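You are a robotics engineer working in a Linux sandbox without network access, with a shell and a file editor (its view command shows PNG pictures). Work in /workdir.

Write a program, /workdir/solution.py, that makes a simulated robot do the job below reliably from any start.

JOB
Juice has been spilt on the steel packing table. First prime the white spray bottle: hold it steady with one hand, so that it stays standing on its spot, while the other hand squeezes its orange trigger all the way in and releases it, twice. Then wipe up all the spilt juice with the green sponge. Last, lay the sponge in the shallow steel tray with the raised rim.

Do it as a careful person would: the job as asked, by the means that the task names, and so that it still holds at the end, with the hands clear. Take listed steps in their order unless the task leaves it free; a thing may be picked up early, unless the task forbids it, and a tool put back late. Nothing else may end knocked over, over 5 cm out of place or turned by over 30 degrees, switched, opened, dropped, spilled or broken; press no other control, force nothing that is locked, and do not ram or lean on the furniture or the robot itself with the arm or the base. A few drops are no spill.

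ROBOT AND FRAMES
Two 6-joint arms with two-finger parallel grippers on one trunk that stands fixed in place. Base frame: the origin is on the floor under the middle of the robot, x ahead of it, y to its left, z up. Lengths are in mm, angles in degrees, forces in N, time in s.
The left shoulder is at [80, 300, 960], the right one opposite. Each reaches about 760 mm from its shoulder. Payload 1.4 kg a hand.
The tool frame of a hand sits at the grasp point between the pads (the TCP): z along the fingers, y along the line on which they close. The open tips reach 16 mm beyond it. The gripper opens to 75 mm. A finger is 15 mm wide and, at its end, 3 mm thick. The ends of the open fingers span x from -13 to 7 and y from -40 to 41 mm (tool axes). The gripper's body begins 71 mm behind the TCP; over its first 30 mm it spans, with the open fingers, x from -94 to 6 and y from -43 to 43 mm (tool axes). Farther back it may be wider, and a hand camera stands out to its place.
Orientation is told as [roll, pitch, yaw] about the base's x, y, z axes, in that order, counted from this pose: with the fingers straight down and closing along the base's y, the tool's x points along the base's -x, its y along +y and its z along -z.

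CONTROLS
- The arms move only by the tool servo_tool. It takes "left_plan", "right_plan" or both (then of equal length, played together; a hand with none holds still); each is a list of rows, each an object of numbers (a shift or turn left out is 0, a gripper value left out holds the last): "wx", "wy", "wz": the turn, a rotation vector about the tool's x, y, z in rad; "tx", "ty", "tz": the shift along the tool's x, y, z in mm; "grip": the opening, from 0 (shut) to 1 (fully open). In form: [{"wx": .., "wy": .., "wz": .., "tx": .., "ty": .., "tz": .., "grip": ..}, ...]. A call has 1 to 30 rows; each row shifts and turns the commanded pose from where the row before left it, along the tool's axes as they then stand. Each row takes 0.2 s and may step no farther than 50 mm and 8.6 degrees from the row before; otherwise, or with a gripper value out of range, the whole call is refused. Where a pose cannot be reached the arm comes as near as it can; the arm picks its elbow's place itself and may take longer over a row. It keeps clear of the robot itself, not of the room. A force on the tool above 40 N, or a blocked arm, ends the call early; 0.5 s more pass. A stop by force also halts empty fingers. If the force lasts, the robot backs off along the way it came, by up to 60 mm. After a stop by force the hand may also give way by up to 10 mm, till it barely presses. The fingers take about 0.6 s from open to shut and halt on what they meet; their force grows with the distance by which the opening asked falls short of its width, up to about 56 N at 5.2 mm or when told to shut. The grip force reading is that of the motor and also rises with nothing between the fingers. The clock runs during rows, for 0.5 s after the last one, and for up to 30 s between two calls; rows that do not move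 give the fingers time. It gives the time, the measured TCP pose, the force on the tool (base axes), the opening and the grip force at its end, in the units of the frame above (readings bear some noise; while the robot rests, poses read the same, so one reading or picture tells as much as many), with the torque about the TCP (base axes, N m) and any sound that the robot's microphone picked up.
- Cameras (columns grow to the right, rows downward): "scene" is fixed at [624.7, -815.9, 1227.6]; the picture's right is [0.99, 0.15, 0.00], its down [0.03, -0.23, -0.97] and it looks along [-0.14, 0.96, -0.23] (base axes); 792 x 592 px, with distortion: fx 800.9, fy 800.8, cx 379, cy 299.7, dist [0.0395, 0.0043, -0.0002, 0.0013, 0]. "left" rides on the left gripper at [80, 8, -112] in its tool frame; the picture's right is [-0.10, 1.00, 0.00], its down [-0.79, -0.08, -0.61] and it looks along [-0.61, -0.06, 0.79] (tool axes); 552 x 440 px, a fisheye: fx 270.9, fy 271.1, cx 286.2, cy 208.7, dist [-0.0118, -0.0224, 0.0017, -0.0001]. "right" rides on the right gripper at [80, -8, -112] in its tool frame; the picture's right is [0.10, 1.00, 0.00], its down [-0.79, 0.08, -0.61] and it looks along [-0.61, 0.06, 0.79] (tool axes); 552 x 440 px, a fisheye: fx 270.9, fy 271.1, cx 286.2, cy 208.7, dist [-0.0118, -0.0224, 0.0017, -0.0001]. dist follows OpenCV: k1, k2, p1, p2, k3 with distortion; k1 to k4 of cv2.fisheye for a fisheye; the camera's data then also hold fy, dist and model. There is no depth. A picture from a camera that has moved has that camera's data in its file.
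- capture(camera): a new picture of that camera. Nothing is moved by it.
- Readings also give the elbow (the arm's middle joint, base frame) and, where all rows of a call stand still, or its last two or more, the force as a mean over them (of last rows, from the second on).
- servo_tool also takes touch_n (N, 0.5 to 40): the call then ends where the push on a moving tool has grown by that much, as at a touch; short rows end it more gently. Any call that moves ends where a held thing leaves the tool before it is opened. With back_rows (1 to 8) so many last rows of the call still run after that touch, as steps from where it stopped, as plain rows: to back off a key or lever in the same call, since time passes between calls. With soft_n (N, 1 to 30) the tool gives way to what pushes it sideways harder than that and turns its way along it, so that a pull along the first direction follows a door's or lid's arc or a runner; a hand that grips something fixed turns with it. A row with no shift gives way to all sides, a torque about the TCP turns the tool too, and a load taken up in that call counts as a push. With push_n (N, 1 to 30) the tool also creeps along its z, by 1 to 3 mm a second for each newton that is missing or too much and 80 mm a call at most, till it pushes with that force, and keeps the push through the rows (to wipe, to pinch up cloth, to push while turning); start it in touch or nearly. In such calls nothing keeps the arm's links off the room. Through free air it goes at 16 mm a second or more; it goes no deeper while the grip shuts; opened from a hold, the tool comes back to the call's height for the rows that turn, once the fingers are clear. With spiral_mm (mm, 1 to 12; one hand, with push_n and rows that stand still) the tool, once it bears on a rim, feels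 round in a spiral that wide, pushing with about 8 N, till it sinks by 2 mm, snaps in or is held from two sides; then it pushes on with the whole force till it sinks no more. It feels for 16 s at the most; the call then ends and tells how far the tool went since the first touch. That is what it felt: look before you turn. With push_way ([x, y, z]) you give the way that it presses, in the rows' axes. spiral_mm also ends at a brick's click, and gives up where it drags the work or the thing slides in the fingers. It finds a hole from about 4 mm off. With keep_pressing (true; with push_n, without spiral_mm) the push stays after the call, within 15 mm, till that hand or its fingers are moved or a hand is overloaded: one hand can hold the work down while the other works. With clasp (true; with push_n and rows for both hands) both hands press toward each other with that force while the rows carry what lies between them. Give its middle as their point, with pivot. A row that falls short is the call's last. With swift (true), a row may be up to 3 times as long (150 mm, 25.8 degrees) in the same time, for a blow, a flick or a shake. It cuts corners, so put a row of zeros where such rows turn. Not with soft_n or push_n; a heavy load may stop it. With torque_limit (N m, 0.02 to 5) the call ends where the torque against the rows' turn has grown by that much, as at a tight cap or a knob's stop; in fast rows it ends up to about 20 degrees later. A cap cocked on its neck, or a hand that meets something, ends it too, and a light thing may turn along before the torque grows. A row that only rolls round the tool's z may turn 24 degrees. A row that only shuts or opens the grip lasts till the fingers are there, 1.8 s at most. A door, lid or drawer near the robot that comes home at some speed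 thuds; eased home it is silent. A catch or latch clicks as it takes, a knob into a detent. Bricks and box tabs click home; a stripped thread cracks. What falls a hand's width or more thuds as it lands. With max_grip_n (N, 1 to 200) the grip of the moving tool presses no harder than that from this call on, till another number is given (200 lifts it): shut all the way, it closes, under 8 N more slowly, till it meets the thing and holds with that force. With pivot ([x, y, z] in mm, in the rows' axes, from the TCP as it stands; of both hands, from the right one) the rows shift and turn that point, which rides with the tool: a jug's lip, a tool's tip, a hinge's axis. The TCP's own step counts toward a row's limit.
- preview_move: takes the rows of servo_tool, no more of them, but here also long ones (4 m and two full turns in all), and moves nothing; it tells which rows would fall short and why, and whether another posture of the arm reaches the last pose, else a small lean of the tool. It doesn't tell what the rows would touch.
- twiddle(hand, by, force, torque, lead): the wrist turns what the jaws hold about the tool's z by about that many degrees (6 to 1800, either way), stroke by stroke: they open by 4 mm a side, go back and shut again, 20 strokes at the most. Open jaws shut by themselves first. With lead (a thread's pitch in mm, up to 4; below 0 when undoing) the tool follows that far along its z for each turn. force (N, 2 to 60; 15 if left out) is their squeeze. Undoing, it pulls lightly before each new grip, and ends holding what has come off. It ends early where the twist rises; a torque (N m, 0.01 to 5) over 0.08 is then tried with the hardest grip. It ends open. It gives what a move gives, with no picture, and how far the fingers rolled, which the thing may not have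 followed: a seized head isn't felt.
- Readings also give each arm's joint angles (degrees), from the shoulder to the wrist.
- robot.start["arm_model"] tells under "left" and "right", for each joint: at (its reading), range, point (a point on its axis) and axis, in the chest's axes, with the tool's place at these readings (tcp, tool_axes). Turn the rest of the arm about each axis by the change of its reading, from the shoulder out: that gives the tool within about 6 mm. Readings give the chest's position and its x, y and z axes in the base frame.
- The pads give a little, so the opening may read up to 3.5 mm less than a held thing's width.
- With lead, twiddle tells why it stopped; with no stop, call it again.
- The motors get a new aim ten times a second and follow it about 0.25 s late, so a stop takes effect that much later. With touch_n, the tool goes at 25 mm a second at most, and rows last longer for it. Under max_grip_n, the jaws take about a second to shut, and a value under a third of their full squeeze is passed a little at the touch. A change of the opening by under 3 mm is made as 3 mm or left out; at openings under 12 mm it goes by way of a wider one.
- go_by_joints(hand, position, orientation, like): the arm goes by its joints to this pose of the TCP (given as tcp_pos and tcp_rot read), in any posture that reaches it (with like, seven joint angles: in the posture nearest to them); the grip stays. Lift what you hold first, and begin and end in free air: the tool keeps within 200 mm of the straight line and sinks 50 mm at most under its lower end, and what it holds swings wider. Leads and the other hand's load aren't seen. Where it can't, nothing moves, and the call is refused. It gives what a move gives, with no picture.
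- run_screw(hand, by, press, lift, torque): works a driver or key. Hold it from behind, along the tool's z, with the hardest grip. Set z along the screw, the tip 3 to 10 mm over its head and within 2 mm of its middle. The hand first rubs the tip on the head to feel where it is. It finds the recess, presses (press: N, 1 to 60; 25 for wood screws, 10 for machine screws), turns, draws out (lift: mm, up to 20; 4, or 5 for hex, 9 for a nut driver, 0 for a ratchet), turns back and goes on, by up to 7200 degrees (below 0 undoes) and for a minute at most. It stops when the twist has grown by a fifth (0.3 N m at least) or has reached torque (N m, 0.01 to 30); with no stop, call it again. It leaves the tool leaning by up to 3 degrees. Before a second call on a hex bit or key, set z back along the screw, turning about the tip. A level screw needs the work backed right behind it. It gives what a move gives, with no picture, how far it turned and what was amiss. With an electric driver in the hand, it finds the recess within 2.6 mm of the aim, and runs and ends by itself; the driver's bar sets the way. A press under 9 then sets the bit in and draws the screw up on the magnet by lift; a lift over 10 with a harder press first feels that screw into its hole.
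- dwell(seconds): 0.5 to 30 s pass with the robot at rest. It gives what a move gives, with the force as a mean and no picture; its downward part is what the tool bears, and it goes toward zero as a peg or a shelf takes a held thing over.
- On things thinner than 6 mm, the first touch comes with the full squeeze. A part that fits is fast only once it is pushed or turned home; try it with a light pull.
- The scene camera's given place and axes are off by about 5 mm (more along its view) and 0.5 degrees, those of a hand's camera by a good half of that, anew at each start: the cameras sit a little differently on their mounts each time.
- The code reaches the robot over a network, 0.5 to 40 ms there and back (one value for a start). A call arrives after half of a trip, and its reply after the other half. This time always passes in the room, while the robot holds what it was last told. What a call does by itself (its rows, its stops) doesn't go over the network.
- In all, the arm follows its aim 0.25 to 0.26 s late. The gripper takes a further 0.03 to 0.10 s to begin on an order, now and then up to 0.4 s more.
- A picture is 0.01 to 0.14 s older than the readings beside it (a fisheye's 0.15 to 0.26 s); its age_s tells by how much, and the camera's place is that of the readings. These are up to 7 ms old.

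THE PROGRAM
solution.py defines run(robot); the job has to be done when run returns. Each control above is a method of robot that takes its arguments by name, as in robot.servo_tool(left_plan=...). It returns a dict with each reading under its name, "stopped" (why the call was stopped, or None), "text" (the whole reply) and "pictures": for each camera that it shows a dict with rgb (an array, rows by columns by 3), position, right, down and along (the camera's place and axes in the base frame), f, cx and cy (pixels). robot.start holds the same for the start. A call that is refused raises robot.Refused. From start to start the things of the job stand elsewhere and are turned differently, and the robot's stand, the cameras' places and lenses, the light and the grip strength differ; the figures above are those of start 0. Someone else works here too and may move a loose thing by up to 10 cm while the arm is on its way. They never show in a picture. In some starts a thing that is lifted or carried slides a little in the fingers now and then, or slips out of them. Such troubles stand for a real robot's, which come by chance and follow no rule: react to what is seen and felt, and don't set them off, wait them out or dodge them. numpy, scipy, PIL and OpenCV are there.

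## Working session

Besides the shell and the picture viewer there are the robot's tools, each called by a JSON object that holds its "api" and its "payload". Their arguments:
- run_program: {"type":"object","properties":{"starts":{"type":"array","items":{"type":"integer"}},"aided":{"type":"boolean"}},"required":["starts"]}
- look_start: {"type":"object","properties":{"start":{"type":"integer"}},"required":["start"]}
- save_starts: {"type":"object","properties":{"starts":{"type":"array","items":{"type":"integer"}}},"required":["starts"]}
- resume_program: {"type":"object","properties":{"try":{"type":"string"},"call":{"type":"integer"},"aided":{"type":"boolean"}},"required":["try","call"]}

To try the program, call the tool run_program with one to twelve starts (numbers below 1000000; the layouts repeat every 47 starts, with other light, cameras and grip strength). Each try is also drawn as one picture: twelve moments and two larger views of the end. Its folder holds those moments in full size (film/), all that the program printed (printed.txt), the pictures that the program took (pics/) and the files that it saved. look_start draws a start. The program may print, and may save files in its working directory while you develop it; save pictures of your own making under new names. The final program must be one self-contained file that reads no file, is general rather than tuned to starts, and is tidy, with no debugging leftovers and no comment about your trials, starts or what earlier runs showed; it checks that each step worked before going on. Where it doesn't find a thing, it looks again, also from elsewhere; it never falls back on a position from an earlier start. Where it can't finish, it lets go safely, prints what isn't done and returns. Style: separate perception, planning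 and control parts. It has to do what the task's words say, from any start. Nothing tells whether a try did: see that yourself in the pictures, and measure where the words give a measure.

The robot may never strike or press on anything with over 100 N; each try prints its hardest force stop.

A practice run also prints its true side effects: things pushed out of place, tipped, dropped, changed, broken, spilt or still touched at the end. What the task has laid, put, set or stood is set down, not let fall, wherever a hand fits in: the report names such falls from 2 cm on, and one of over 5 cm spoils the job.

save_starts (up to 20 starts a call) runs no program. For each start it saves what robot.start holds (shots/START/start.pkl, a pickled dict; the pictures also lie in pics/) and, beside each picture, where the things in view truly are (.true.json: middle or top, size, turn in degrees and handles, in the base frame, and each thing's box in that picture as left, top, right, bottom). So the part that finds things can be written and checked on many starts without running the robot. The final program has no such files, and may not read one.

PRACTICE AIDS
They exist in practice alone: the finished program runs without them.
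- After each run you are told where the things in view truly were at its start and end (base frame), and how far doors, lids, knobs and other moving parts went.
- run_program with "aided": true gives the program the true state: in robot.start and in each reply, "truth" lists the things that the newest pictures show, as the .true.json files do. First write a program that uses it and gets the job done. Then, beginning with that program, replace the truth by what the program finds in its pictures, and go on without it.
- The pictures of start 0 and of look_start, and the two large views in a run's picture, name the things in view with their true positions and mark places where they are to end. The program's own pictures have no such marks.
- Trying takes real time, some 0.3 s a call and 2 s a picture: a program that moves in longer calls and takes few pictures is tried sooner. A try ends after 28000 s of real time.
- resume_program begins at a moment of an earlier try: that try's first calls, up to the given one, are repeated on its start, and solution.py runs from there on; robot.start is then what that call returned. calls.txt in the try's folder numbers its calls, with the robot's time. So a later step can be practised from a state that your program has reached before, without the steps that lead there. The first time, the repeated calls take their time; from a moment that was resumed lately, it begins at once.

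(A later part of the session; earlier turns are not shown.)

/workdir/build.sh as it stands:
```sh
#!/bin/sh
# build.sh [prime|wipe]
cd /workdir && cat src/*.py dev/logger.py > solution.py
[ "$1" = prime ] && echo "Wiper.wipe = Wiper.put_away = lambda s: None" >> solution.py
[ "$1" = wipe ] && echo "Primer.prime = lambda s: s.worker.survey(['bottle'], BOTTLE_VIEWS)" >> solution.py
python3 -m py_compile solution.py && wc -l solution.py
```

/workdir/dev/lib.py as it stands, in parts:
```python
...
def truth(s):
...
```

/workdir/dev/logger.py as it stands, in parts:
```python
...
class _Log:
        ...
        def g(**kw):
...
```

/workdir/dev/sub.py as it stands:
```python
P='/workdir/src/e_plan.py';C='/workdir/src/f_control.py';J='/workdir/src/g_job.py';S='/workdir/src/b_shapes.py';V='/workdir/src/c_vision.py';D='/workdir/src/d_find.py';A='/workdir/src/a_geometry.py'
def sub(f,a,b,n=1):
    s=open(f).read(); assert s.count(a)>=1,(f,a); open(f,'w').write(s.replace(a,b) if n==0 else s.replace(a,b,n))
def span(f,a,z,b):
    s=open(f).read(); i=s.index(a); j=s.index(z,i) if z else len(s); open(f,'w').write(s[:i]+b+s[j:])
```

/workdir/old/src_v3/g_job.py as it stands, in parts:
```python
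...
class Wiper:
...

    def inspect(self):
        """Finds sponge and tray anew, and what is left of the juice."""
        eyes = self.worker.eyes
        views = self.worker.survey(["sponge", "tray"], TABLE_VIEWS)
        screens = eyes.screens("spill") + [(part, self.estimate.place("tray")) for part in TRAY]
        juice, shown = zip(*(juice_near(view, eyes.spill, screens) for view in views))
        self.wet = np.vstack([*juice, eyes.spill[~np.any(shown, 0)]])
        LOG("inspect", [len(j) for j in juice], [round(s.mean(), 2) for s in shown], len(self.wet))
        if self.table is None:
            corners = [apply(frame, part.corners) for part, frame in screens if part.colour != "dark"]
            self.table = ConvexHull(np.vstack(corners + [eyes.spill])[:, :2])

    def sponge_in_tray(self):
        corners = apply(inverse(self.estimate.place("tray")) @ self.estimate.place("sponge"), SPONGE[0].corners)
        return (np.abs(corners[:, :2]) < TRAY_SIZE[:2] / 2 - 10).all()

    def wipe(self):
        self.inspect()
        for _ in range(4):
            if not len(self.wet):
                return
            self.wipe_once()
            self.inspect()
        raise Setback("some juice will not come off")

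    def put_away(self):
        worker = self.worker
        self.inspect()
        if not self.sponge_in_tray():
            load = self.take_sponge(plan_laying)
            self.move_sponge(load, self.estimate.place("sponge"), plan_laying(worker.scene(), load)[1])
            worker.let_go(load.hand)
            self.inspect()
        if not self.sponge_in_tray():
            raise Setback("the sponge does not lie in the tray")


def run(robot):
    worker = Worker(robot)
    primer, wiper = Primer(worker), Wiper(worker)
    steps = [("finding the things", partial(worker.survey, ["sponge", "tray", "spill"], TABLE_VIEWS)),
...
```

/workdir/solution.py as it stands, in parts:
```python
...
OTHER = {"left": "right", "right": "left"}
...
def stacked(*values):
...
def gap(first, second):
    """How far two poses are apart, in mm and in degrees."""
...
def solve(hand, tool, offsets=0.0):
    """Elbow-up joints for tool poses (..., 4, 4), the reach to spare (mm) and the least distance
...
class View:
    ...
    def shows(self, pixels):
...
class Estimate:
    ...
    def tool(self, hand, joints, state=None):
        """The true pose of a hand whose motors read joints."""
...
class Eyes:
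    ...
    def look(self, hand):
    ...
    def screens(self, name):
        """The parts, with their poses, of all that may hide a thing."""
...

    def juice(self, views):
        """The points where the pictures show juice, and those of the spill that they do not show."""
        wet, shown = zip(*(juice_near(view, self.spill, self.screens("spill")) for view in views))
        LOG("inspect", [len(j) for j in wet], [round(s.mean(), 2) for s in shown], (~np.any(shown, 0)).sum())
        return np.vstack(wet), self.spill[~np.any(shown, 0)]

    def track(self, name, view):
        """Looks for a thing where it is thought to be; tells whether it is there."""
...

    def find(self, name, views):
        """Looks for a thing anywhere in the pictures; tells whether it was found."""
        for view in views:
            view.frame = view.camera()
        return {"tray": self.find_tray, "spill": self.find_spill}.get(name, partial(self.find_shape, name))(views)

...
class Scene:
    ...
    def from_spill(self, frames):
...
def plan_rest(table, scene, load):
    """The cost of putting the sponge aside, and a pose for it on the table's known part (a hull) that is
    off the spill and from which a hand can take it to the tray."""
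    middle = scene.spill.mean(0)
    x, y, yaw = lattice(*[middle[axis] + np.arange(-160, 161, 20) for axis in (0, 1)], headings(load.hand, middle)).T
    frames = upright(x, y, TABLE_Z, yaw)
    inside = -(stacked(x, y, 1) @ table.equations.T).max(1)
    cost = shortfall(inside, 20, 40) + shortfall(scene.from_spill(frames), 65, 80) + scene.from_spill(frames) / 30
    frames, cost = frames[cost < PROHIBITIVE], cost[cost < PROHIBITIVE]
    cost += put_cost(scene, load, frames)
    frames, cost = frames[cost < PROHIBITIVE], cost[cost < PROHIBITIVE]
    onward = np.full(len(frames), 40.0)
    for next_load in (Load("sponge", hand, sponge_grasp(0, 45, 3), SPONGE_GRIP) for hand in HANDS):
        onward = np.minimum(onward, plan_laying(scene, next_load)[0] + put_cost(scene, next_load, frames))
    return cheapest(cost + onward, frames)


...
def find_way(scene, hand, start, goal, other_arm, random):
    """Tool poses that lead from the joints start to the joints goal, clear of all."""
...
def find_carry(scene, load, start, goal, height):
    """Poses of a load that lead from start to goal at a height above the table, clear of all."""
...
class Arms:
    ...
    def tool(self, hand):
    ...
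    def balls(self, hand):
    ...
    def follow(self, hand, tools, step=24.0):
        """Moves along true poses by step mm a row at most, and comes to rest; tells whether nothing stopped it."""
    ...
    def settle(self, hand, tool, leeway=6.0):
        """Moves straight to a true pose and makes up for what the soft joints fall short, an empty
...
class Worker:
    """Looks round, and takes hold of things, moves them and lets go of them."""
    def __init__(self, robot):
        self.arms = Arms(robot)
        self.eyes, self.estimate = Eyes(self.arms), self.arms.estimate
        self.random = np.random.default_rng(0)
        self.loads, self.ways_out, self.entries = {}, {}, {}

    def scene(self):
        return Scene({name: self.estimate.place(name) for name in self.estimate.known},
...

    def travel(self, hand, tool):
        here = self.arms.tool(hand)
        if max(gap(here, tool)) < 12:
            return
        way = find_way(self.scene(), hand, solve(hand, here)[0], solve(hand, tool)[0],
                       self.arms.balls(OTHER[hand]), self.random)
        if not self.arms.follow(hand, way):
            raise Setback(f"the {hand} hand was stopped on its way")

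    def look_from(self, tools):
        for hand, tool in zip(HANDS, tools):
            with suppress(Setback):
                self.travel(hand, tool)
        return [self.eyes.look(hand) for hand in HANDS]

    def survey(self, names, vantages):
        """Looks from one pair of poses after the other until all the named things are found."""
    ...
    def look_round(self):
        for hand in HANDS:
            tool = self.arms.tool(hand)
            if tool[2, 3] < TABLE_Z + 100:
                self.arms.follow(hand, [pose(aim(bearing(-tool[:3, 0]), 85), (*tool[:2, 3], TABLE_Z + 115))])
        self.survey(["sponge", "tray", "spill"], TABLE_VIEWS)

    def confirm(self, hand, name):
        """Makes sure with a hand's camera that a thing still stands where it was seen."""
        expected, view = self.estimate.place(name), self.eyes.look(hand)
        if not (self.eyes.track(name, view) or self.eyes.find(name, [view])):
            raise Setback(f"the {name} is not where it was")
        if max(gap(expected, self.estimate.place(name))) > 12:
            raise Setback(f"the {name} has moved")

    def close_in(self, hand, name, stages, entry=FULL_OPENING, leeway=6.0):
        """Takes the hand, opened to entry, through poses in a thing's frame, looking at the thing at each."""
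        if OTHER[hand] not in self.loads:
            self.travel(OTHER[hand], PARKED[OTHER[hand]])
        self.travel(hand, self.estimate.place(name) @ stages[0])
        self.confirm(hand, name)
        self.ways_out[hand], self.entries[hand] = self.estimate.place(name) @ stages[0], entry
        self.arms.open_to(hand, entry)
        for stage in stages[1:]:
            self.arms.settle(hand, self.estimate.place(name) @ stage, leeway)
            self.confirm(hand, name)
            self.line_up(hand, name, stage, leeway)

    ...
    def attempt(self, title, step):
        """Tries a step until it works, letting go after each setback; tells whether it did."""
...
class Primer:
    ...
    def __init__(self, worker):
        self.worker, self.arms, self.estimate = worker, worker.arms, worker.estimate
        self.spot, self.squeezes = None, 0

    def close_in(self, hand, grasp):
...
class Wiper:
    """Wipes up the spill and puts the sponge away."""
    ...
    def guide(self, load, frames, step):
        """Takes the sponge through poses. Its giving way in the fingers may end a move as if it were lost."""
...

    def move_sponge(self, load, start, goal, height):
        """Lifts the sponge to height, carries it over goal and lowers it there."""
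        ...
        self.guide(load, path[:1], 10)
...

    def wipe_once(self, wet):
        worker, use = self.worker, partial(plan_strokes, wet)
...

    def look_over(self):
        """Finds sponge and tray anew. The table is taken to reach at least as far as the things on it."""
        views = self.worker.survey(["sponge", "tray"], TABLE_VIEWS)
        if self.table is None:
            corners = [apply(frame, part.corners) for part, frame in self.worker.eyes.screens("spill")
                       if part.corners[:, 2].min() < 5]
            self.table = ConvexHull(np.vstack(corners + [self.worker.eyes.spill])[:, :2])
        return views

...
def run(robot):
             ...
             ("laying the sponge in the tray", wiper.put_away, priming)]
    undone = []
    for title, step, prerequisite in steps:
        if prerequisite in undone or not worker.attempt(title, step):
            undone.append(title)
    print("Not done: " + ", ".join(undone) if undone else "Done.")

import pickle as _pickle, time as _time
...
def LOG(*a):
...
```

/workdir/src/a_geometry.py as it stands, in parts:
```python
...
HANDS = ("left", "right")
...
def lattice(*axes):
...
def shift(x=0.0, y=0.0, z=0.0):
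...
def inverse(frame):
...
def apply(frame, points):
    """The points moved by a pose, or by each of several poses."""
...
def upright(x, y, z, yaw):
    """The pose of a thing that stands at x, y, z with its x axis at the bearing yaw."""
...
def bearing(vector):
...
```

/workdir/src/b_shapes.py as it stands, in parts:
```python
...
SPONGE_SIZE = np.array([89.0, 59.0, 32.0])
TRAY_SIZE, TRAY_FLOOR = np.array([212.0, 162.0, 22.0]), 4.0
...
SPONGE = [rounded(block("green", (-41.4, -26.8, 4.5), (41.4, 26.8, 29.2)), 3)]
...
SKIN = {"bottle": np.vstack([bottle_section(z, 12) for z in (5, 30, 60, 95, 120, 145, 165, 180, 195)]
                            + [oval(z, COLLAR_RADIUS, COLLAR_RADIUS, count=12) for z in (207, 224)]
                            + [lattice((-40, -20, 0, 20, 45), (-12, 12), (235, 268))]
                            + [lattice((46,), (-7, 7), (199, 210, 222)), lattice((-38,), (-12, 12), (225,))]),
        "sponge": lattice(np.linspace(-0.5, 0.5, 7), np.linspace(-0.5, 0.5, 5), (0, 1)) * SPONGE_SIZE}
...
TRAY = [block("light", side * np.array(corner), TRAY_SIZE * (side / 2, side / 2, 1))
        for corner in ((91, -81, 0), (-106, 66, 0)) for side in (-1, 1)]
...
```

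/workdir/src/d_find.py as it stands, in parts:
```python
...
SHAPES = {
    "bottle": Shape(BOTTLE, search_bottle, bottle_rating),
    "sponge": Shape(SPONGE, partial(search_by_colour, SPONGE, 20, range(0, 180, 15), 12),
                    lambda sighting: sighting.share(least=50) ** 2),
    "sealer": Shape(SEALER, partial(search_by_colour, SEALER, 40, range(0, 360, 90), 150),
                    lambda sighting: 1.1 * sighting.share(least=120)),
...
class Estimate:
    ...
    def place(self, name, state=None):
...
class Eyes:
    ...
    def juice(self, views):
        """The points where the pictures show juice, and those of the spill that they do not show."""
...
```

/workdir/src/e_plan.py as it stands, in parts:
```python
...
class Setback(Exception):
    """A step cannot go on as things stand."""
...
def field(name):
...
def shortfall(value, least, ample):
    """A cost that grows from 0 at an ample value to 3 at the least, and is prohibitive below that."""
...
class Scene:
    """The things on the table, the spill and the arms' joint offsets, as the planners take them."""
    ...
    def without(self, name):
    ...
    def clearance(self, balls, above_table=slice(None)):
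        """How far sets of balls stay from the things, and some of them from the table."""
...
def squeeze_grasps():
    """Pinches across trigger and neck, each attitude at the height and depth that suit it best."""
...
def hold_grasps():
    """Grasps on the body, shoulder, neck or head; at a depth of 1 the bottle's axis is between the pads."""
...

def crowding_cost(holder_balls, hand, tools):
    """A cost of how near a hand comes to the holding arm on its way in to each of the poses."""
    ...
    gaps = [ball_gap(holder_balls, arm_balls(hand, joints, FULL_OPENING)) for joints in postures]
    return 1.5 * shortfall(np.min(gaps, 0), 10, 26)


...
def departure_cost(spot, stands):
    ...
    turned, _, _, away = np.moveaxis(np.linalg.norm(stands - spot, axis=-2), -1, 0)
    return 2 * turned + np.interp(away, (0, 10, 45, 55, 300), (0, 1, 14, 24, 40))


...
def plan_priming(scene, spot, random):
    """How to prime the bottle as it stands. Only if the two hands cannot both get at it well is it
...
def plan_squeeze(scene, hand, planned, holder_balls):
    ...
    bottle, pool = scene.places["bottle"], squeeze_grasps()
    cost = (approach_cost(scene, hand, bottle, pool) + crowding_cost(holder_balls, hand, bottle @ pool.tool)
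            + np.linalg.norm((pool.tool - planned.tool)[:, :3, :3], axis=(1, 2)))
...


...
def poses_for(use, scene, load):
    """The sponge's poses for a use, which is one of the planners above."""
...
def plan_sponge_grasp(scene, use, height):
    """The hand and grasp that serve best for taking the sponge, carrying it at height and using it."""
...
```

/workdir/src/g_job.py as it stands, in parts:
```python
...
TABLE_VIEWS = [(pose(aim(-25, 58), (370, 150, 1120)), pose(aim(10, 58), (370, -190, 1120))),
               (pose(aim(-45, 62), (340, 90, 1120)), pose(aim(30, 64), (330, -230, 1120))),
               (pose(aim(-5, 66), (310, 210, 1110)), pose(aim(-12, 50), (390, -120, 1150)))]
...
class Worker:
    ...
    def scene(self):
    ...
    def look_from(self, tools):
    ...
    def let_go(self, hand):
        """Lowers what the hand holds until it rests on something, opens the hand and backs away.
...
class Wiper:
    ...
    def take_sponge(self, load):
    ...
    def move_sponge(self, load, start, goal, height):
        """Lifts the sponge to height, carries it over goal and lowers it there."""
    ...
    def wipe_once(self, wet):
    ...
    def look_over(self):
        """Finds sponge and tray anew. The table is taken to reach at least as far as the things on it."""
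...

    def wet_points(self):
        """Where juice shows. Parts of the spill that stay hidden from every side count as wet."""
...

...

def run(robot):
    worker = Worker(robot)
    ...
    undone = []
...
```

```bash
cd /workdir/dev && python3 - <<'E'
from sub import *
sub(P,"def crowding_cost(holder_balls, hand, tools):","def crowding_cost(holder_balls, hand, tools, least=10):")
sub(P,"shortfall(np.min(gaps, 0), 10, 26)","shortfall(np.min(gaps, 0), least, 26)")
sub(P,"crowding_cost(holder_balls, hand, bottle @ pool.tool)","crowding_cost(holder_balls, hand, bottle @ pool.tool, 7)")
sub(P,"(0, 10, 45, 55, 300), (0, 1, 14, 24, 40)","(0, 10, 43, 53, 300), (0, 1, 9, 24, 40)")
span(J,"    def wet_points(self):","def run(robot)",'''    def inspect(self):
        """The points where juice shows, and those of the spill that are hidden."""
        return self.worker.eyes.juice(self.look_over())

    def wipe(self):
        wet, hidden = self.inspect()
        if len(wet):
            self.wipe_once(np.vstack([wet, hidden]))
            if len(self.inspect()[0]):
                raise Setback("some juice is left")

    def in_tray(self):
        corners = apply(inverse(self.estimate.place("tray")) @ self.estimate.place("sponge"), SPONGE[0].corners)
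        return (np.abs(corners[:, :2]) < TRAY_SIZE[:2] / 2 - 10).all()

    def put_away(self):
        """Lays the sponge in the tray; if no hand gets from the one to the other, it is brought nearer."""
        self.look_over()
        if self.in_tray():
            return
        use, height = plan_laying, self.OVER_RIM
        try:
            load = plan_sponge_grasp(self.worker.scene(), use, height)
        except Setback:
            use = partial(plan_rest, self.table)
            load = plan_sponge_grasp(self.worker.scene(), use, height)
        self.take_sponge(load)
        self.move_sponge(load, self.estimate.place("sponge"), *poses_for(use, self.worker.scene(), load), height)
        self.worker.let_go(load.hand)
        self.look_over()
        if not self.in_tray():
            raise Setback("the sponge does not lie in the tray")

    def check_table(self):
        """With the sponge out of the way, all of the spill's place has to be seen, and to be clean."""
        views = []
        for tools in TABLE_VIEWS:
            views += self.worker.look_from(tools)
            wet, hidden = self.worker.eyes.juice(views)
            if len(wet):
                self.look_over()
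                self.wipe_once(wet)
                self.put_away()
                raise Setback("some juice was left")
            if not len(hidden):
                return
        raise Setback("a part of the spill's place cannot be seen")


''')
E
grep -n "OVER_TABLE" ../src/g_job.py
```

```text
256:    OVER_TABLE, OVER_RIM, PRESS = 17.0, TRAY_SIZE[2] + 13, 12.0
296:        load = plan_sponge_grasp(worker.scene(), use, self.OVER_TABLE)
300:        self.move_sponge(load, self.estimate.place("sponge"), strokes[0], self.OVER_TABLE)
307:        self.move_sponge(load, strokes[0], rest, self.OVER_TABLE)
```

```bash
cd /workdir/dev && python3 - <<'E'
from sub import *
span(J,"\n    def check_table(self):","\n\ndef run(robot)","")
sub(J,'''        """The points where juice shows, and those of the spill that are hidden."""
        return self.worker.eyes.juice(self.look_over())
''','''        """The points where juice shows, and those of the spill that are hidden."""
        views, others = self.look_over(), TABLE_VIEWS[1:]
        while self.in_tray() and others and len(self.worker.eyes.juice(views)[1]):
            views += self.worker.look_from(others.pop(0))
        return self.worker.eyes.juice(views)
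''')
sub(J,"        load = plan_sponge_grasp(worker.scene(), use, self.OVER_TABLE)","        height = self.OVER_RIM if self.in_tray() else self.OVER_TABLE\n        load = plan_sponge_grasp(worker.scene(), use, height)")
sub(J,'strokes[0], self.OVER_TABLE)\n        self.guide','strokes[0], height)\n        self.guide')
span(J,"    undone = []",'    print("Not done','''    undone = []
    # The resting sponge may hide some juice, so the last two steps are gone over again once it is away.
    for title, step, prerequisite in steps + steps[-2:]:
        if title not in undone and (prerequisite in undone or not worker.attempt(title, step)):
            undone.append(title)
''')
E
cd .. && ./build.sh wipe && cat >> solution.py <<'E'
_w=Wiper.wipe
def _skip(s):
    Wiper.wipe=_w
Wiper.wipe=_skip
E
```

```text
1977 solution.py
```

{"api": "run_program", "payload": {"starts": [315,313,322], "aided": true}}

```text
start 315: the program ran to its end; ended at 94 s after 52 calls; force stops 0; side effects: bake sponge was laid on the spill, not wiped over it; picture: runs/022_start315/film.png
truly, at the start (base frame, mm): spray bottle middle [725.0, 170.0, 1035.0], turned 44.0 degrees; third spray bottle trigger middle [699.0, 145.0, 1125.0], turned to -0.0 degrees (shut 0.0, open 20.0); sponge middle [530.0, 130.0, 915.0]; shallow steel tray middle [542.0, -183.0, 911.0], turned 18.0 degrees; label scale print button middle [617.0, -514.0, 919.0], slid to -0.0 (shut 0.0, open 3.0); label scale tare button middle [617.0, -548.0, 919.0], slid to -0.0 (shut 0.0, open 3.0)
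truly, at the end (base frame, mm): spray bottle middle [725.0, 170.0, 1035.0], turned 44.0 degrees; third spray bottle trigger middle [699.0, 145.0, 1125.0], turned to -0.0 degrees (shut 0.0, open 20.0); sponge middle [544.0, -179.0, 919.0]; shallow steel tray middle [542.0, -183.0, 911.0], turned 18.0 degrees
truly, parts that move: third spray bottle trigger turns from 0 (shut) to 20 (open) degrees: -0 at the start, -0 to -0 on the way, -0 at the end; label scale print button slides from 0 (shut) to 3 (open) mm: -0 at the start, -0 to -0 on the way, -0 at the end; label scale tare button slides from 0 (shut) to 3 (open) mm: -0 at the start, -0 to -0 on the way, -0 at the end; bag sealer bar turns from 0 (shut) to 22 (open) degrees: 22 at the start, 22 to 22 on the way, 22 at the end; label scale pan slides from 0 (shut) to 9 (open) mm: 0.2 at the start, 0.2 to 0.2 on the way, 0.2 at the end
Done.
cpu 39.2 calls 53

start 313: the program ran to its end; ended at 93 s after 48 calls; force stops 0; side effects: bake sponge was laid on the spill, not wiped over it; picture: runs/022_start313/film.png
truly, at the start (base frame, mm): spray bottle middle [646.0, 155.0, 1035.0], turned 127.0 degrees; third spray bottle trigger middle [668.0, 126.0, 1125.0], turned to -0.0 degrees (shut 0.0, open 20.0); sponge middle [480.0, 80.0, 915.0]; shallow steel tray middle [586.0, -251.0, 911.0], turned -12.0 degrees; label scale print button middle [611.0, -538.0, 919.0], slid to -0.0 (shut 0.0, open 3.0); label scale tare button middle [611.0, -572.0, 919.0], slid to -0.0 (shut 0.0, open 3.0)
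truly, at the end (base frame, mm): spray bottle middle [646.0, 155.0, 1035.0], turned 127.0 degrees; third spray bottle trigger middle [668.0, 126.0, 1125.0], turned to -0.0 degrees (shut 0.0, open 20.0); sponge middle [587.0, -253.0, 919.0]; shallow steel tray middle [586.0, -251.0, 911.0], turned -12.0 degrees; bag sealer bar middle [763.0, -27.0, 1019.0], turned to 22.0 degrees (shut 0.0, open 22.0)
truly, parts that move: third spray bottle trigger turns from 0 (shut) to 20 (open) degrees: -0 at the start, -0 to -0 on the way, -0 at the end; label scale print button slides from 0 (shut) to 3 (open) mm: -0 at the start, -0 to -0 on the way, -0 at the end; label scale tare button slides from 0 (shut) to 3 (open) mm: -0 at the start, -0 to -0 on the way, -0 at the end; bag sealer bar turns from 0 (shut) to 22 (open) degrees: 22 at the start, 22 to 22 on the way, 22 at the end; label scale pan slides from 0 (shut) to 9 (open) mm: 0.2 at the start, 0.2 to 0.2 on the way, 0.2 at the end
Done.
cpu 41.0 calls 49

start 322: the program ran to its end; ended at 98 s after 54 calls; force stops 0; side effects: bake sponge was laid on the spill, not wiped over it; picture: runs/022_start322/film.png
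truly, at the start (base frame, mm): spray bottle middle [621.0, 122.0, 1035.0], turned 32.0 degrees; third spray bottle trigger middle [590.0, 102.0, 1125.0], turned to -0.0 degrees (shut 0.0, open 20.0); sponge middle [430.0, 130.0, 915.0]; shallow steel tray middle [463.0, -213.0, 911.0], turned 13.0 degrees; label scale print button middle [517.0, -511.0, 919.0], slid to -0.0 (shut 0.0, open 3.0); label scale tare button middle [517.0, -545.0, 919.0], slid to -0.0 (shut 0.0, open 3.0); label scale middle [627.0, -453.0, 909.0], turned -90.0 degrees; label scale pan middle [651.0, -453.0, 929.0], slid to 0.2 (shut 0.0, open 9.0); rye loaf middle [460.0, -723.0, 937.0], turned 20.0 degrees; bag sealer bar middle [713.0, 23.0, 1019.0], turned to 22.0 degrees (shut 0.0, open 22.0)
truly, at the end (base frame, mm): spray bottle middle [621.0, 122.0, 1035.0], turned 32.0 degrees; third spray bottle trigger middle [590.0, 102.0, 1125.0], turned to -0.0 degrees (shut 0.0, open 20.0); sponge middle [467.0, -208.0, 919.0]; shallow steel tray middle [463.0, -213.0, 911.0], turned 13.0 degrees; bag sealer bar middle [713.0, 23.0, 1019.0], turned to 22.0 degrees (shut 0.0, open 22.0); label scale print button middle [517.0, -511.0, 919.0], slid to -0.0 (shut 0.0, open 3.0); label scale middle [627.0, -453.0, 909.0], turned -90.0 degrees; label scale pan middle [651.0, -453.0, 929.0], slid to 0.2 (shut 0.0, open 9.0); label scale tare button middle [517.0, -545.0, 919.0], slid to -0.0 (shut 0.0, open 3.0)
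truly, parts that move: third spray bottle trigger turns from 0 (shut) to 20 (open) degrees: -0 at the start, -0 to -0 on the way, -0 at the end; label scale print button slides from 0 (shut) to 3 (open) mm: -0 at the start, -0 to -0 on the way, -0 at the end; label scale tare button slides from 0 (shut) to 3 (open) mm: -0 at the start, -0 to -0 on the way, -0 at the end; label scale pan slides from 0 (shut) to 9 (open) mm: 0.2 at the start, 0.2 to 0.2 on the way, 0.2 at the end; bag sealer bar turns from 0 (shut) to 22 (open) degrees: 22 at the start, 22 to 22 on the way, 22 at the end
Done.
cpu 40.7 calls 55
```

```bash
cd /workdir && ./build.sh wipe && cat >> solution.py <<'E'
_w=Wiper.wipe;_n=[]
def _skip(s):
    _n.append(1)
    if len(_n)>1:_w(s)
Wiper.wipe=_skip
E
```

```text
1977 solution.py
```

{"api": "run_program", "payload": {"starts": [315,313,322], "aided": true}}

```text
start 315: the program ran to its end; ended at 208 s after 116 calls; force stops 0; side effects: none; picture: runs/023_start315/film.png
truly, at the start (base frame, mm): spray bottle middle [725.0, 170.0, 1035.0], turned 44.0 degrees; third spray bottle trigger middle [699.0, 145.0, 1125.0], turned to -0.0 degrees (shut 0.0, open 20.0); sponge middle [530.0, 130.0, 915.0]; shallow steel tray middle [542.0, -183.0, 911.0], turned 18.0 degrees; label scale print button middle [617.0, -514.0, 919.0], slid to -0.0 (shut 0.0, open 3.0); label scale tare button middle [617.0, -548.0, 919.0], slid to -0.0 (shut 0.0, open 3.0)
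truly, at the end (base frame, mm): spray bottle middle [725.0, 170.0, 1035.0], turned 44.0 degrees; third spray bottle trigger middle [699.0, 145.0, 1125.0], turned to -0.0 degrees (shut 0.0, open 20.0); sponge middle [544.0, -177.0, 919.0]; shallow steel tray middle [542.0, -183.0, 911.0], turned 18.0 degrees
truly, parts that move: third spray bottle trigger turns from 0 (shut) to 20 (open) degrees: -0 at the start, -0 to -0 on the way, -0 at the end; label scale print button slides from 0 (shut) to 3 (open) mm: -0 at the start, -0 to -0 on the way, -0 at the end; label scale tare button slides from 0 (shut) to 3 (open) mm: -0 at the start, -0 to -0 on the way, -0 at the end; bag sealer bar turns from 0 (shut) to 22 (open) degrees: 22 at the start, 22 to 22 on the way, 22 at the end; label scale pan slides from 0 (shut) to 9 (open) mm: 0.2 at the start, 0.2 to 0.2 on the way, 0.2 at the end
Done.
cpu 70.3 calls 117

start 313: the program ran to its end; ended at 220 s after 121 calls; force stops 0; side effects: none; picture: runs/023_start313/film.png
truly, at the start (base frame, mm): spray bottle middle [646.0, 155.0, 1035.0], turned 127.0 degrees; third spray bottle trigger middle [668.0, 126.0, 1125.0], turned to -0.0 degrees (shut 0.0, open 20.0); sponge middle [480.0, 80.0, 915.0]; shallow steel tray middle [586.0, -251.0, 911.0], turned -12.0 degrees; label scale print button middle [611.0, -538.0, 919.0], slid to -0.0 (shut 0.0, open 3.0); label scale tare button middle [611.0, -572.0, 919.0], slid to -0.0 (shut 0.0, open 3.0)
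truly, at the end (base frame, mm): spray bottle middle [646.0, 155.0, 1035.0], turned 127.0 degrees; third spray bottle trigger middle [668.0, 126.0, 1125.0], turned to -0.0 degrees (shut 0.0, open 20.0); sponge middle [586.0, -251.0, 919.0]; shallow steel tray middle [586.0, -251.0, 911.0], turned -12.0 degrees; bag sealer bar middle [763.0, -27.0, 1019.0], turned to 22.0 degrees (shut 0.0, open 22.0)
truly, parts that move: third spray bottle trigger turns from 0 (shut) to 20 (open) degrees: -0 at the start, -0 to -0 on the way, -0 at the end; label scale print button slides from 0 (shut) to 3 (open) mm: -0 at the start, -0 to -0 on the way, -0 at the end; label scale tare button slides from 0 (shut) to 3 (open) mm: -0 at the start, -0 to -0 on the way, -0 at the end; bag sealer bar turns from 0 (shut) to 22 (open) degrees: 22 at the start, 22 to 22 on the way, 22 at the end; label scale pan slides from 0 (shut) to 9 (open) mm: 0.2 at the start, 0.2 to 0.2 on the way, 0.2 at the end
Done.
cpu 70.1 calls 122

start 322: the program ran to its end; ended at 222 s after 121 calls; force stops 0; side effects: none; picture: runs/023_start322/film.png
truly, at the start (base frame, mm): spray bottle middle [621.0, 122.0, 1035.0], turned 32.0 degrees; third spray bottle trigger middle [590.0, 102.0, 1125.0], turned to -0.0 degrees (shut 0.0, open 20.0); sponge middle [430.0, 130.0, 915.0]; shallow steel tray middle [463.0, -213.0, 911.0], turned 13.0 degrees; label scale print button middle [517.0, -511.0, 919.0], slid to -0.0 (shut 0.0, open 3.0); label scale tare button middle [517.0, -545.0, 919.0], slid to -0.0 (shut 0.0, open 3.0); label scale middle [627.0, -453.0, 909.0], turned -90.0 degrees; label scale pan middle [651.0, -453.0, 929.0], slid to 0.2 (shut 0.0, open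 9.0); rye loaf middle [460.0, -723.0, 937.0], turned 20.0 degrees; bag sealer bar middle [713.0, 23.0, 1019.0], turned to 22.0 degrees (shut 0.0, open 22.0)
truly, at the end (base frame, mm): spray bottle middle [621.0, 122.0, 1035.0], turned 32.0 degrees; third spray bottle trigger middle [590.0, 102.0, 1125.0], turned to -0.0 degrees (shut 0.0, open 20.0); sponge middle [465.0, -210.0, 919.0]; shallow steel tray middle [463.0, -213.0, 911.0], turned 13.0 degrees; bag sealer bar middle [713.0, 23.0, 1019.0], turned to 22.0 degrees (shut 0.0, open 22.0); label scale print button middle [517.0, -511.0, 919.0], slid to -0.0 (shut 0.0, open 3.0); label scale middle [627.0, -453.0, 909.0], turned -90.0 degrees; label scale pan middle [651.0, -453.0, 929.0], slid to 0.2 (shut 0.0, open 9.0); label scale tare button middle [517.0, -545.0, 919.0], slid to -0.0 (shut 0.0, open 3.0)
truly, parts that move: third spray bottle trigger turns from 0 (shut) to 20 (open) degrees: -0 at the start, -0 to -0 on the way, -0 at the end; label scale print button slides from 0 (shut) to 3 (open) mm: -0 at the start, -0 to -0 on the way, -0 at the end; label scale tare button slides from 0 (shut) to 3 (open) mm: -0 at the start, -0 to -0 on the way, -0 at the end; label scale pan slides from 0 (shut) to 9 (open) mm: 0.2 at the start, 0.2 to 0.2 on the way, 0.2 at the end; bag sealer bar turns from 0 (shut) to 22 (open) degrees: 22 at the start, 22 to 22 on the way, 22 at the end
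Done.
cpu 73.0 calls 122
```

```bash
cd /workdir/dev && export OMP_NUM_THREADS=1 OPENBLAS_NUM_THREADS=1 && cat ../runs/0{18,19,20,21,23}*/log.txt | grep SETBACK | cut -d' ' -f4- | sort | uniq -c; cat > t25.py <<'E'
from lib import *
o=[]
for run in sorted(sum([glob.glob('/workdir/runs/'+a+'*') for a in sys.argv[1:]],[])):
    s=int(run.split('start')[1]);V=pickle.load(open(run+'/views.pkl','rb'));G=truth(s)
    P=[v['places']['sponge'][:2,3]-G['sponge'][:2,3] for v in V if 'sponge' in v['places']]
    first=[int(l.split()[0]) for l in open(run+'/log.txt') if 'sponge held' in l]
    if not first: continue
    Q=[v['places']['sponge'][:2,3]-G['sponge'][:2,3] for v in V if 'sponge' in v['places'] and v['call']<first[0]]
    o.append('%d:%d/%d'%(s,np.hypot(*P[0]),np.hypot(*Q[-1])))
print(' '.join(o))
E
python3 t25.py 018 019 020 021
```

```text
      4 laying the sponge in the tray not found: sponge
      2 laying the sponge in the tray the sponge is not where it was
      4 leaving the bottle on its spot not found: bottle
      3 leaving the bottle on its spot the bottle is not in the hand
      1 priming the bottle no way was found for both hands to get at the bottle
      1 priming the bottle the bottle is not in the hand
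      1 priming the bottle the hand has not closed on the bottle
      1 priming the bottle the left hand was stopped on its way
      2 priming the bottle the right hand did not get to the bottle
      2 priming the bottle the second hand cannot get at the trigger
      6 wiping up the juice not found: sponge
     15 wiping up the juice some juice is left
49:2/2 53:7/10 55:6/3 58:3/7 64:8/11 67:1/2 79:4/4 85:2/2 92:6/6 93:3/4 142:1/5 146:4/8 197:3/4 201:1/3 204:2/13 207:0/5 209:1/3 211:3/1 221:3/7 73:8/8 93:3/4 300:0/6 301:0/6 302:1/1 303:2/2 304:1/2 305:3/1 306:5/3 307:0/4 308:9/9 309:3/6 310:0/2 311:3/2 308:9/10 312:5/9 313:3/4 314:6/4 315:3/9 316:7/6 317:1/4 318:9/7 319:1/5 320:2/3 321:1/9 322:1/3
```

```bash
cd /workdir/dev && export OMP_NUM_THREADS=1 OPENBLAS_NUM_THREADS=1 && cat > t26.py <<'E'
from lib import *
from multiprocessing import Pool
def world(s):
    G=truth(s);g=lattice(np.arange(-50,50,2),np.arange(-35,35,2),(0,));return G,G['sealer'][:3,3]+[-185,-42,0]+g[np.hypot(g[:,0]/52,g[:,1]/38)<1]
def displace(G,sp,name,R):
    se=G['sealer'][:2,3]
    for _ in range(500):
        a=R.uniform(0,6.283);d=R.uniform(40,100);F=shift(d*np.cos(a),d*np.sin(a))@G[name]@upright(0,0,0,R.uniform(-25,25))
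        pts=apply(F,SKIN[name] if name in SKIN else lattice(np.linspace(-104,104,12),np.linspace(-79,79,9),(2,20)))
        sc=Scene(G,None,sp).without(name)
        if pts[:,0].min()>se[0]-360 and pts[:,1].max()<se[1]+235 and sc.clearance((pts,0),slice(0))>4 and (name=='sponge' or cdist(pts[:,:2],sp[:,:2]).min()>5): return F
    return G[name]
def job(a):
    name,s=a;G,sp=world(s);R=np.random.default_rng(s);F0=G[name];G[name]=displace(G,sp,name,R)
    sc=Scene(G,{h:np.zeros(6) for h in HANDS},sp);st='prime'
    try:
        if name=='bottle': plan_priming(sc,G['bottle'],R)
        table=ConvexHull(np.vstack([apply(G[n],p.corners) for n in G for p in (TRAY if n=='tray' else SHAPES[n].parts) if p.corners[:,2].min()<5]+[sp])[:,:2])
        st='grasp';use=partial(plan_strokes,sp);load=plan_sponge_grasp(sc,use,17)
        S=poses_for(use,sc,load);cov=np.max([(SPONGE_SIZE[:2]/2-np.abs(apply(inverse(f),sp)[:,:2])).min(1) for f in S],0)
        st='rest';G['sponge'],=poses_for(partial(plan_rest,table),sc,load)
        st='lay';plan_sponge_grasp(sc,plan_laying,35)
        return '' if cov.min()>5 else '%s %d cover %.0f'%(name,s,cov.min())
    except Setback as e: return '%s %d %s %s at %s yaw %d'%(name,s,st,(G[name]-F0)[:2,3].round(),G[name][:2,3].round(),bearing(G[name][:3,0]))
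if __name__=='__main__':
  for n in ('bottle','head','trigger','sponge','sealer','tray'):field(n)
  squeeze_grasps();hold_grasps()
  with Pool(2) as P:
    for o in P.imap(job,[(n,s) for n in sys.argv[1:] for s in range(47)]):
        if o:print(o,flush=True)
E
time python3 t26.py sponge tray bottle
```

```text
sponge 0 lay [ 78. -29.] at [558. 151.] yaw 12
sponge 13 rest [ 60. -69.] at [590.  61.] yaw 35
sponge 30 lay [ 38. -49.] at [568. 131.] yaw 4
tray 11 cover 1
tray 17 cover 1
tray 24 cover 4
tray 29 cover 0
tray 33 cover 4
bottle 0 cover 1
bottle 1 prime [ 56. -19.] at [874. 197.] yaw 4
bottle 14 cover 4
bottle 15 prime [71. 21.] at [894. 210.] yaw 173
bottle 37 cover 0
bottle 40 cover -2
bottle 42 prime [47. 13.] at [866. 196.] yaw 8
real	9m26.103s
user	18m31.039s
sys	0m0.627s
```

```bash
cd /workdir/dev && python3 - <<'E'
from sub import *
sub(P,'''    """The cost of putting the sponge aside, and a pose for it on the table's known part (a hull) that is
    off the spill and from which a hand can take it to the tray."""''','''    """The cost of putting the sponge aside, and a pose for it on the table's known part (a hull), if
    possible one that is off the spill and from which a hand can take it to the tray."""''')
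sub(P,'''    inside = -(stacked(x, y, 1) @ table.equations.T).max(1)
    cost = shortfall(inside, 20, 40) + shortfall(scene.from_spill(frames), 65, 80) + scene.from_spill(frames) / 30
''','''    inside, away = -(stacked(x, y, 1) @ table.equations.T).max(1), scene.from_spill(frames)
    cost = shortfall(inside, 20, 40) + np.interp(away, (0, 60, 65, 80, 200), (30, 18, 5, 2.5, 6.5))
''')
sub(D,'''    def juice(self, views):''','''    def table(self):
        """The hull of the spill and of all that stands on the table, which reaches at least that far."""
        feet = [apply(frame, part.corners) for part, frame in self.screens("spill") if part.corners[:, 2].min() < 5]
        return ConvexHull(np.vstack(feet + [self.spill])[:, :2])

    def juice(self, views):''')
sub(D,'''    def find(self, name, views):''','''    def refresh(self, name, views):
        """Looks for a thing where it is thought to be, else anywhere; tells whether it was seen."""
        stayed = [self.track(name, view) for view in views if name in self.estimate.known]
        return any(stayed) or self.find(name, views)

    def find(self, name, views):''')
span(J,"    def travel(self","    def look_from",'''    def travel(self, hand, tool, watched=None):
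        """Takes a hand to a pose through free air, keeping an eye on a thing there over the last stretch."""
        here = self.arms.tool(hand)
        if max(gap(here, tool)) < 12:
            return
        way = find_way(self.scene(), hand, solve(hand, here)[0], solve(hand, tool)[0],
                       self.arms.balls(OTHER[hand]), self.random)
        for distance in (150, 95, 45) if watched else ():
            count = np.argmax([gap(frame, tool)[0] < distance for frame in way])
            if count:
                self.go(hand, way[:count])
                self.confirm(hand, watched, in_passing=True)
                way = way[count:]
        self.go(hand, way)

    def go(self, hand, way):
        if not self.arms.follow(hand, way):
            raise Setback(f"the {hand} hand was stopped on its way")

''')
sub(J,'''        self.survey(["sponge", "tray", "spill"], TABLE_VIEWS)
''','''        self.survey(["sponge", "tray", "spill"], TABLE_VIEWS)
        self.table = self.eyes.table()
''')
sub(J,"        self.loads, self.ways_out, self.entries = {}, {}, {}\n","        self.loads, self.ways_out, self.entries = {}, {}, {}\n        self.table = None\n")
span(J,"    def confirm(self","    def close_in",'''    def confirm(self, hand, name, in_passing=False):
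        """Makes sure with a hand's camera that a thing still stands where it was seen.
        In passing, the thing may be out of view."""
        expected = self.estimate.place(name)
        if not self.eyes.refresh(name, [self.eyes.look(hand)]) and not in_passing:
            raise Setback(f"the {name} is not where it was")
        if max(gap(expected, self.estimate.place(name))) > (20 if in_passing else 12):
            raise Setback(f"the {name} has moved")

''')
sub(J,"        self.travel(hand, self.estimate.place(name) @ stages[0])","        self.travel(hand, self.estimate.place(name) @ stages[0], name if name == \"bottle\" else None)")
sub(J,'''worker.arms, worker.estimate
        self.table = None
''','''worker.arms, worker.estimate
''')
sub(J,"partial(plan_rest, self.table)","partial(plan_rest, worker.table)")
span(J,"    def move_sponge(self","    def wipe_once",'''    def carry(self, load, start, goal, height):
        """Lifts the sponge to height and takes it over goal."""
        path = find_carry(self.worker.scene(), load, start, goal, height)
        self.guide(load, path[:1], 10)
        self.arms.settle(load.hand, path[0] @ load.grasp)
        self.guide(load, path[1:], 15)
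        self.arms.settle(load.hand, path[-1] @ load.grasp)

    def lower(self, load, goal):
        self.guide(load, [shift(z=-2) @ goal], 5)

''')
sub(J,'''        self.move_sponge(load, self.estimate.place("sponge"), strokes[0], height)
''','''        self.carry(load, self.estimate.place("sponge"), strokes[0], height)
        self.lower(load, strokes[0])
''')
sub(J,'''        self.move_sponge(load, strokes[0], rest, self.OVER_TABLE)
''','''        self.carry(load, strokes[0], rest, self.OVER_TABLE)
        self.lower(load, rest)
''')
span(J,"    def look_over(self","    def inspect",'''    def look_over(self):
        """Finds sponge and tray anew, and the bottle if it shows."""
        views = self.worker.survey(["sponge", "tray"], TABLE_VIEWS)
        self.worker.eyes.refresh("bottle", views)
        return views

''')
span(J,"    def put_away(self","\n\ndef run(robot)",'''    def tray_has_moved(self, hand):
        """Looks at the tray with a hand that is free."""
        expected = self.estimate.place("tray")
        with suppress(Setback):
            self.worker.travel(hand, TABLE_VIEWS[0][HANDS.index(hand)])
        self.worker.eyes.find("tray", [self.worker.eyes.look(hand)])
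        return gap(expected, self.estimate.place("tray"))[0] > 20

    def put_away(self):
        """Lays the sponge in the tray; if no hand gets from the one to the other, it is brought nearer."""
        worker, use = self.worker, plan_laying
        self.look_over()
        if self.in_tray():
            return
        try:
            load = plan_sponge_grasp(worker.scene(), use, self.OVER_RIM)
        except Setback:
            use = partial(plan_rest, worker.table)
            load = plan_sponge_grasp(worker.scene(), use, self.OVER_RIM)
        self.take_sponge(load)
        goal = self.estimate.place("sponge")
        for _ in range(3):
            start, goal = goal, poses_for(use, worker.scene(), load)[0]
            self.carry(load, start, goal, self.OVER_RIM)
            if not self.tray_has_moved(OTHER[load.hand]):
                break
        self.lower(load, goal)
        worker.let_go(load.hand)
        self.look_over()
        if not self.in_tray():
            raise Setback("the sponge does not lie in the tray")
''')
E
cd .. && ./build.sh && cat > dev/fake.py <<'E'
# dev only: falsify the belief once for each thing, as if it had been moved after it was last seen
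_R=np.random.default_rng();_did=set()
def _falsify(e,name):
    if name in _did: return
    _did.add(name);a=_R.uniform(0,6.283);d=_R.uniform(50,90)
    if name=='bottle': a=_R.uniform(1.5,4.2)
    if name=='tray': a=_R.uniform(2.6,5.2)
    e.state[e.PLACE[name]]+=[d*np.cos(a),d*np.sin(a),_R.uniform(-15,15)];print('FAKE',name,round(d*np.cos(a)),round(d*np.sin(a)));LOG('FAKE',name)
_s0=Worker.survey
def _sv(s,names,v):
    r=_s0(s,names,v)
    if names==['bottle']:_falsify(s.estimate,'bottle')
    return r
Worker.survey=_sv
_w0=Wiper.wipe_once
def _wo(s,wet): _falsify(s.estimate,'sponge');_w0(s,wet)
Wiper.wipe_once=_wo
_p0=Wiper.put_away;_t0=Wiper.take_sponge;_in=[]
def _pa(s): _in.append(1);_p0(s)
def _ts(s,load):
    _t0(s,load)
    if _in:_falsify(s.estimate,'tray')
Wiper.put_away=_pa;Wiper.take_sponge=_ts
E
cat dev/fake.py >> solution.py
```

```text
2011 solution.py
```

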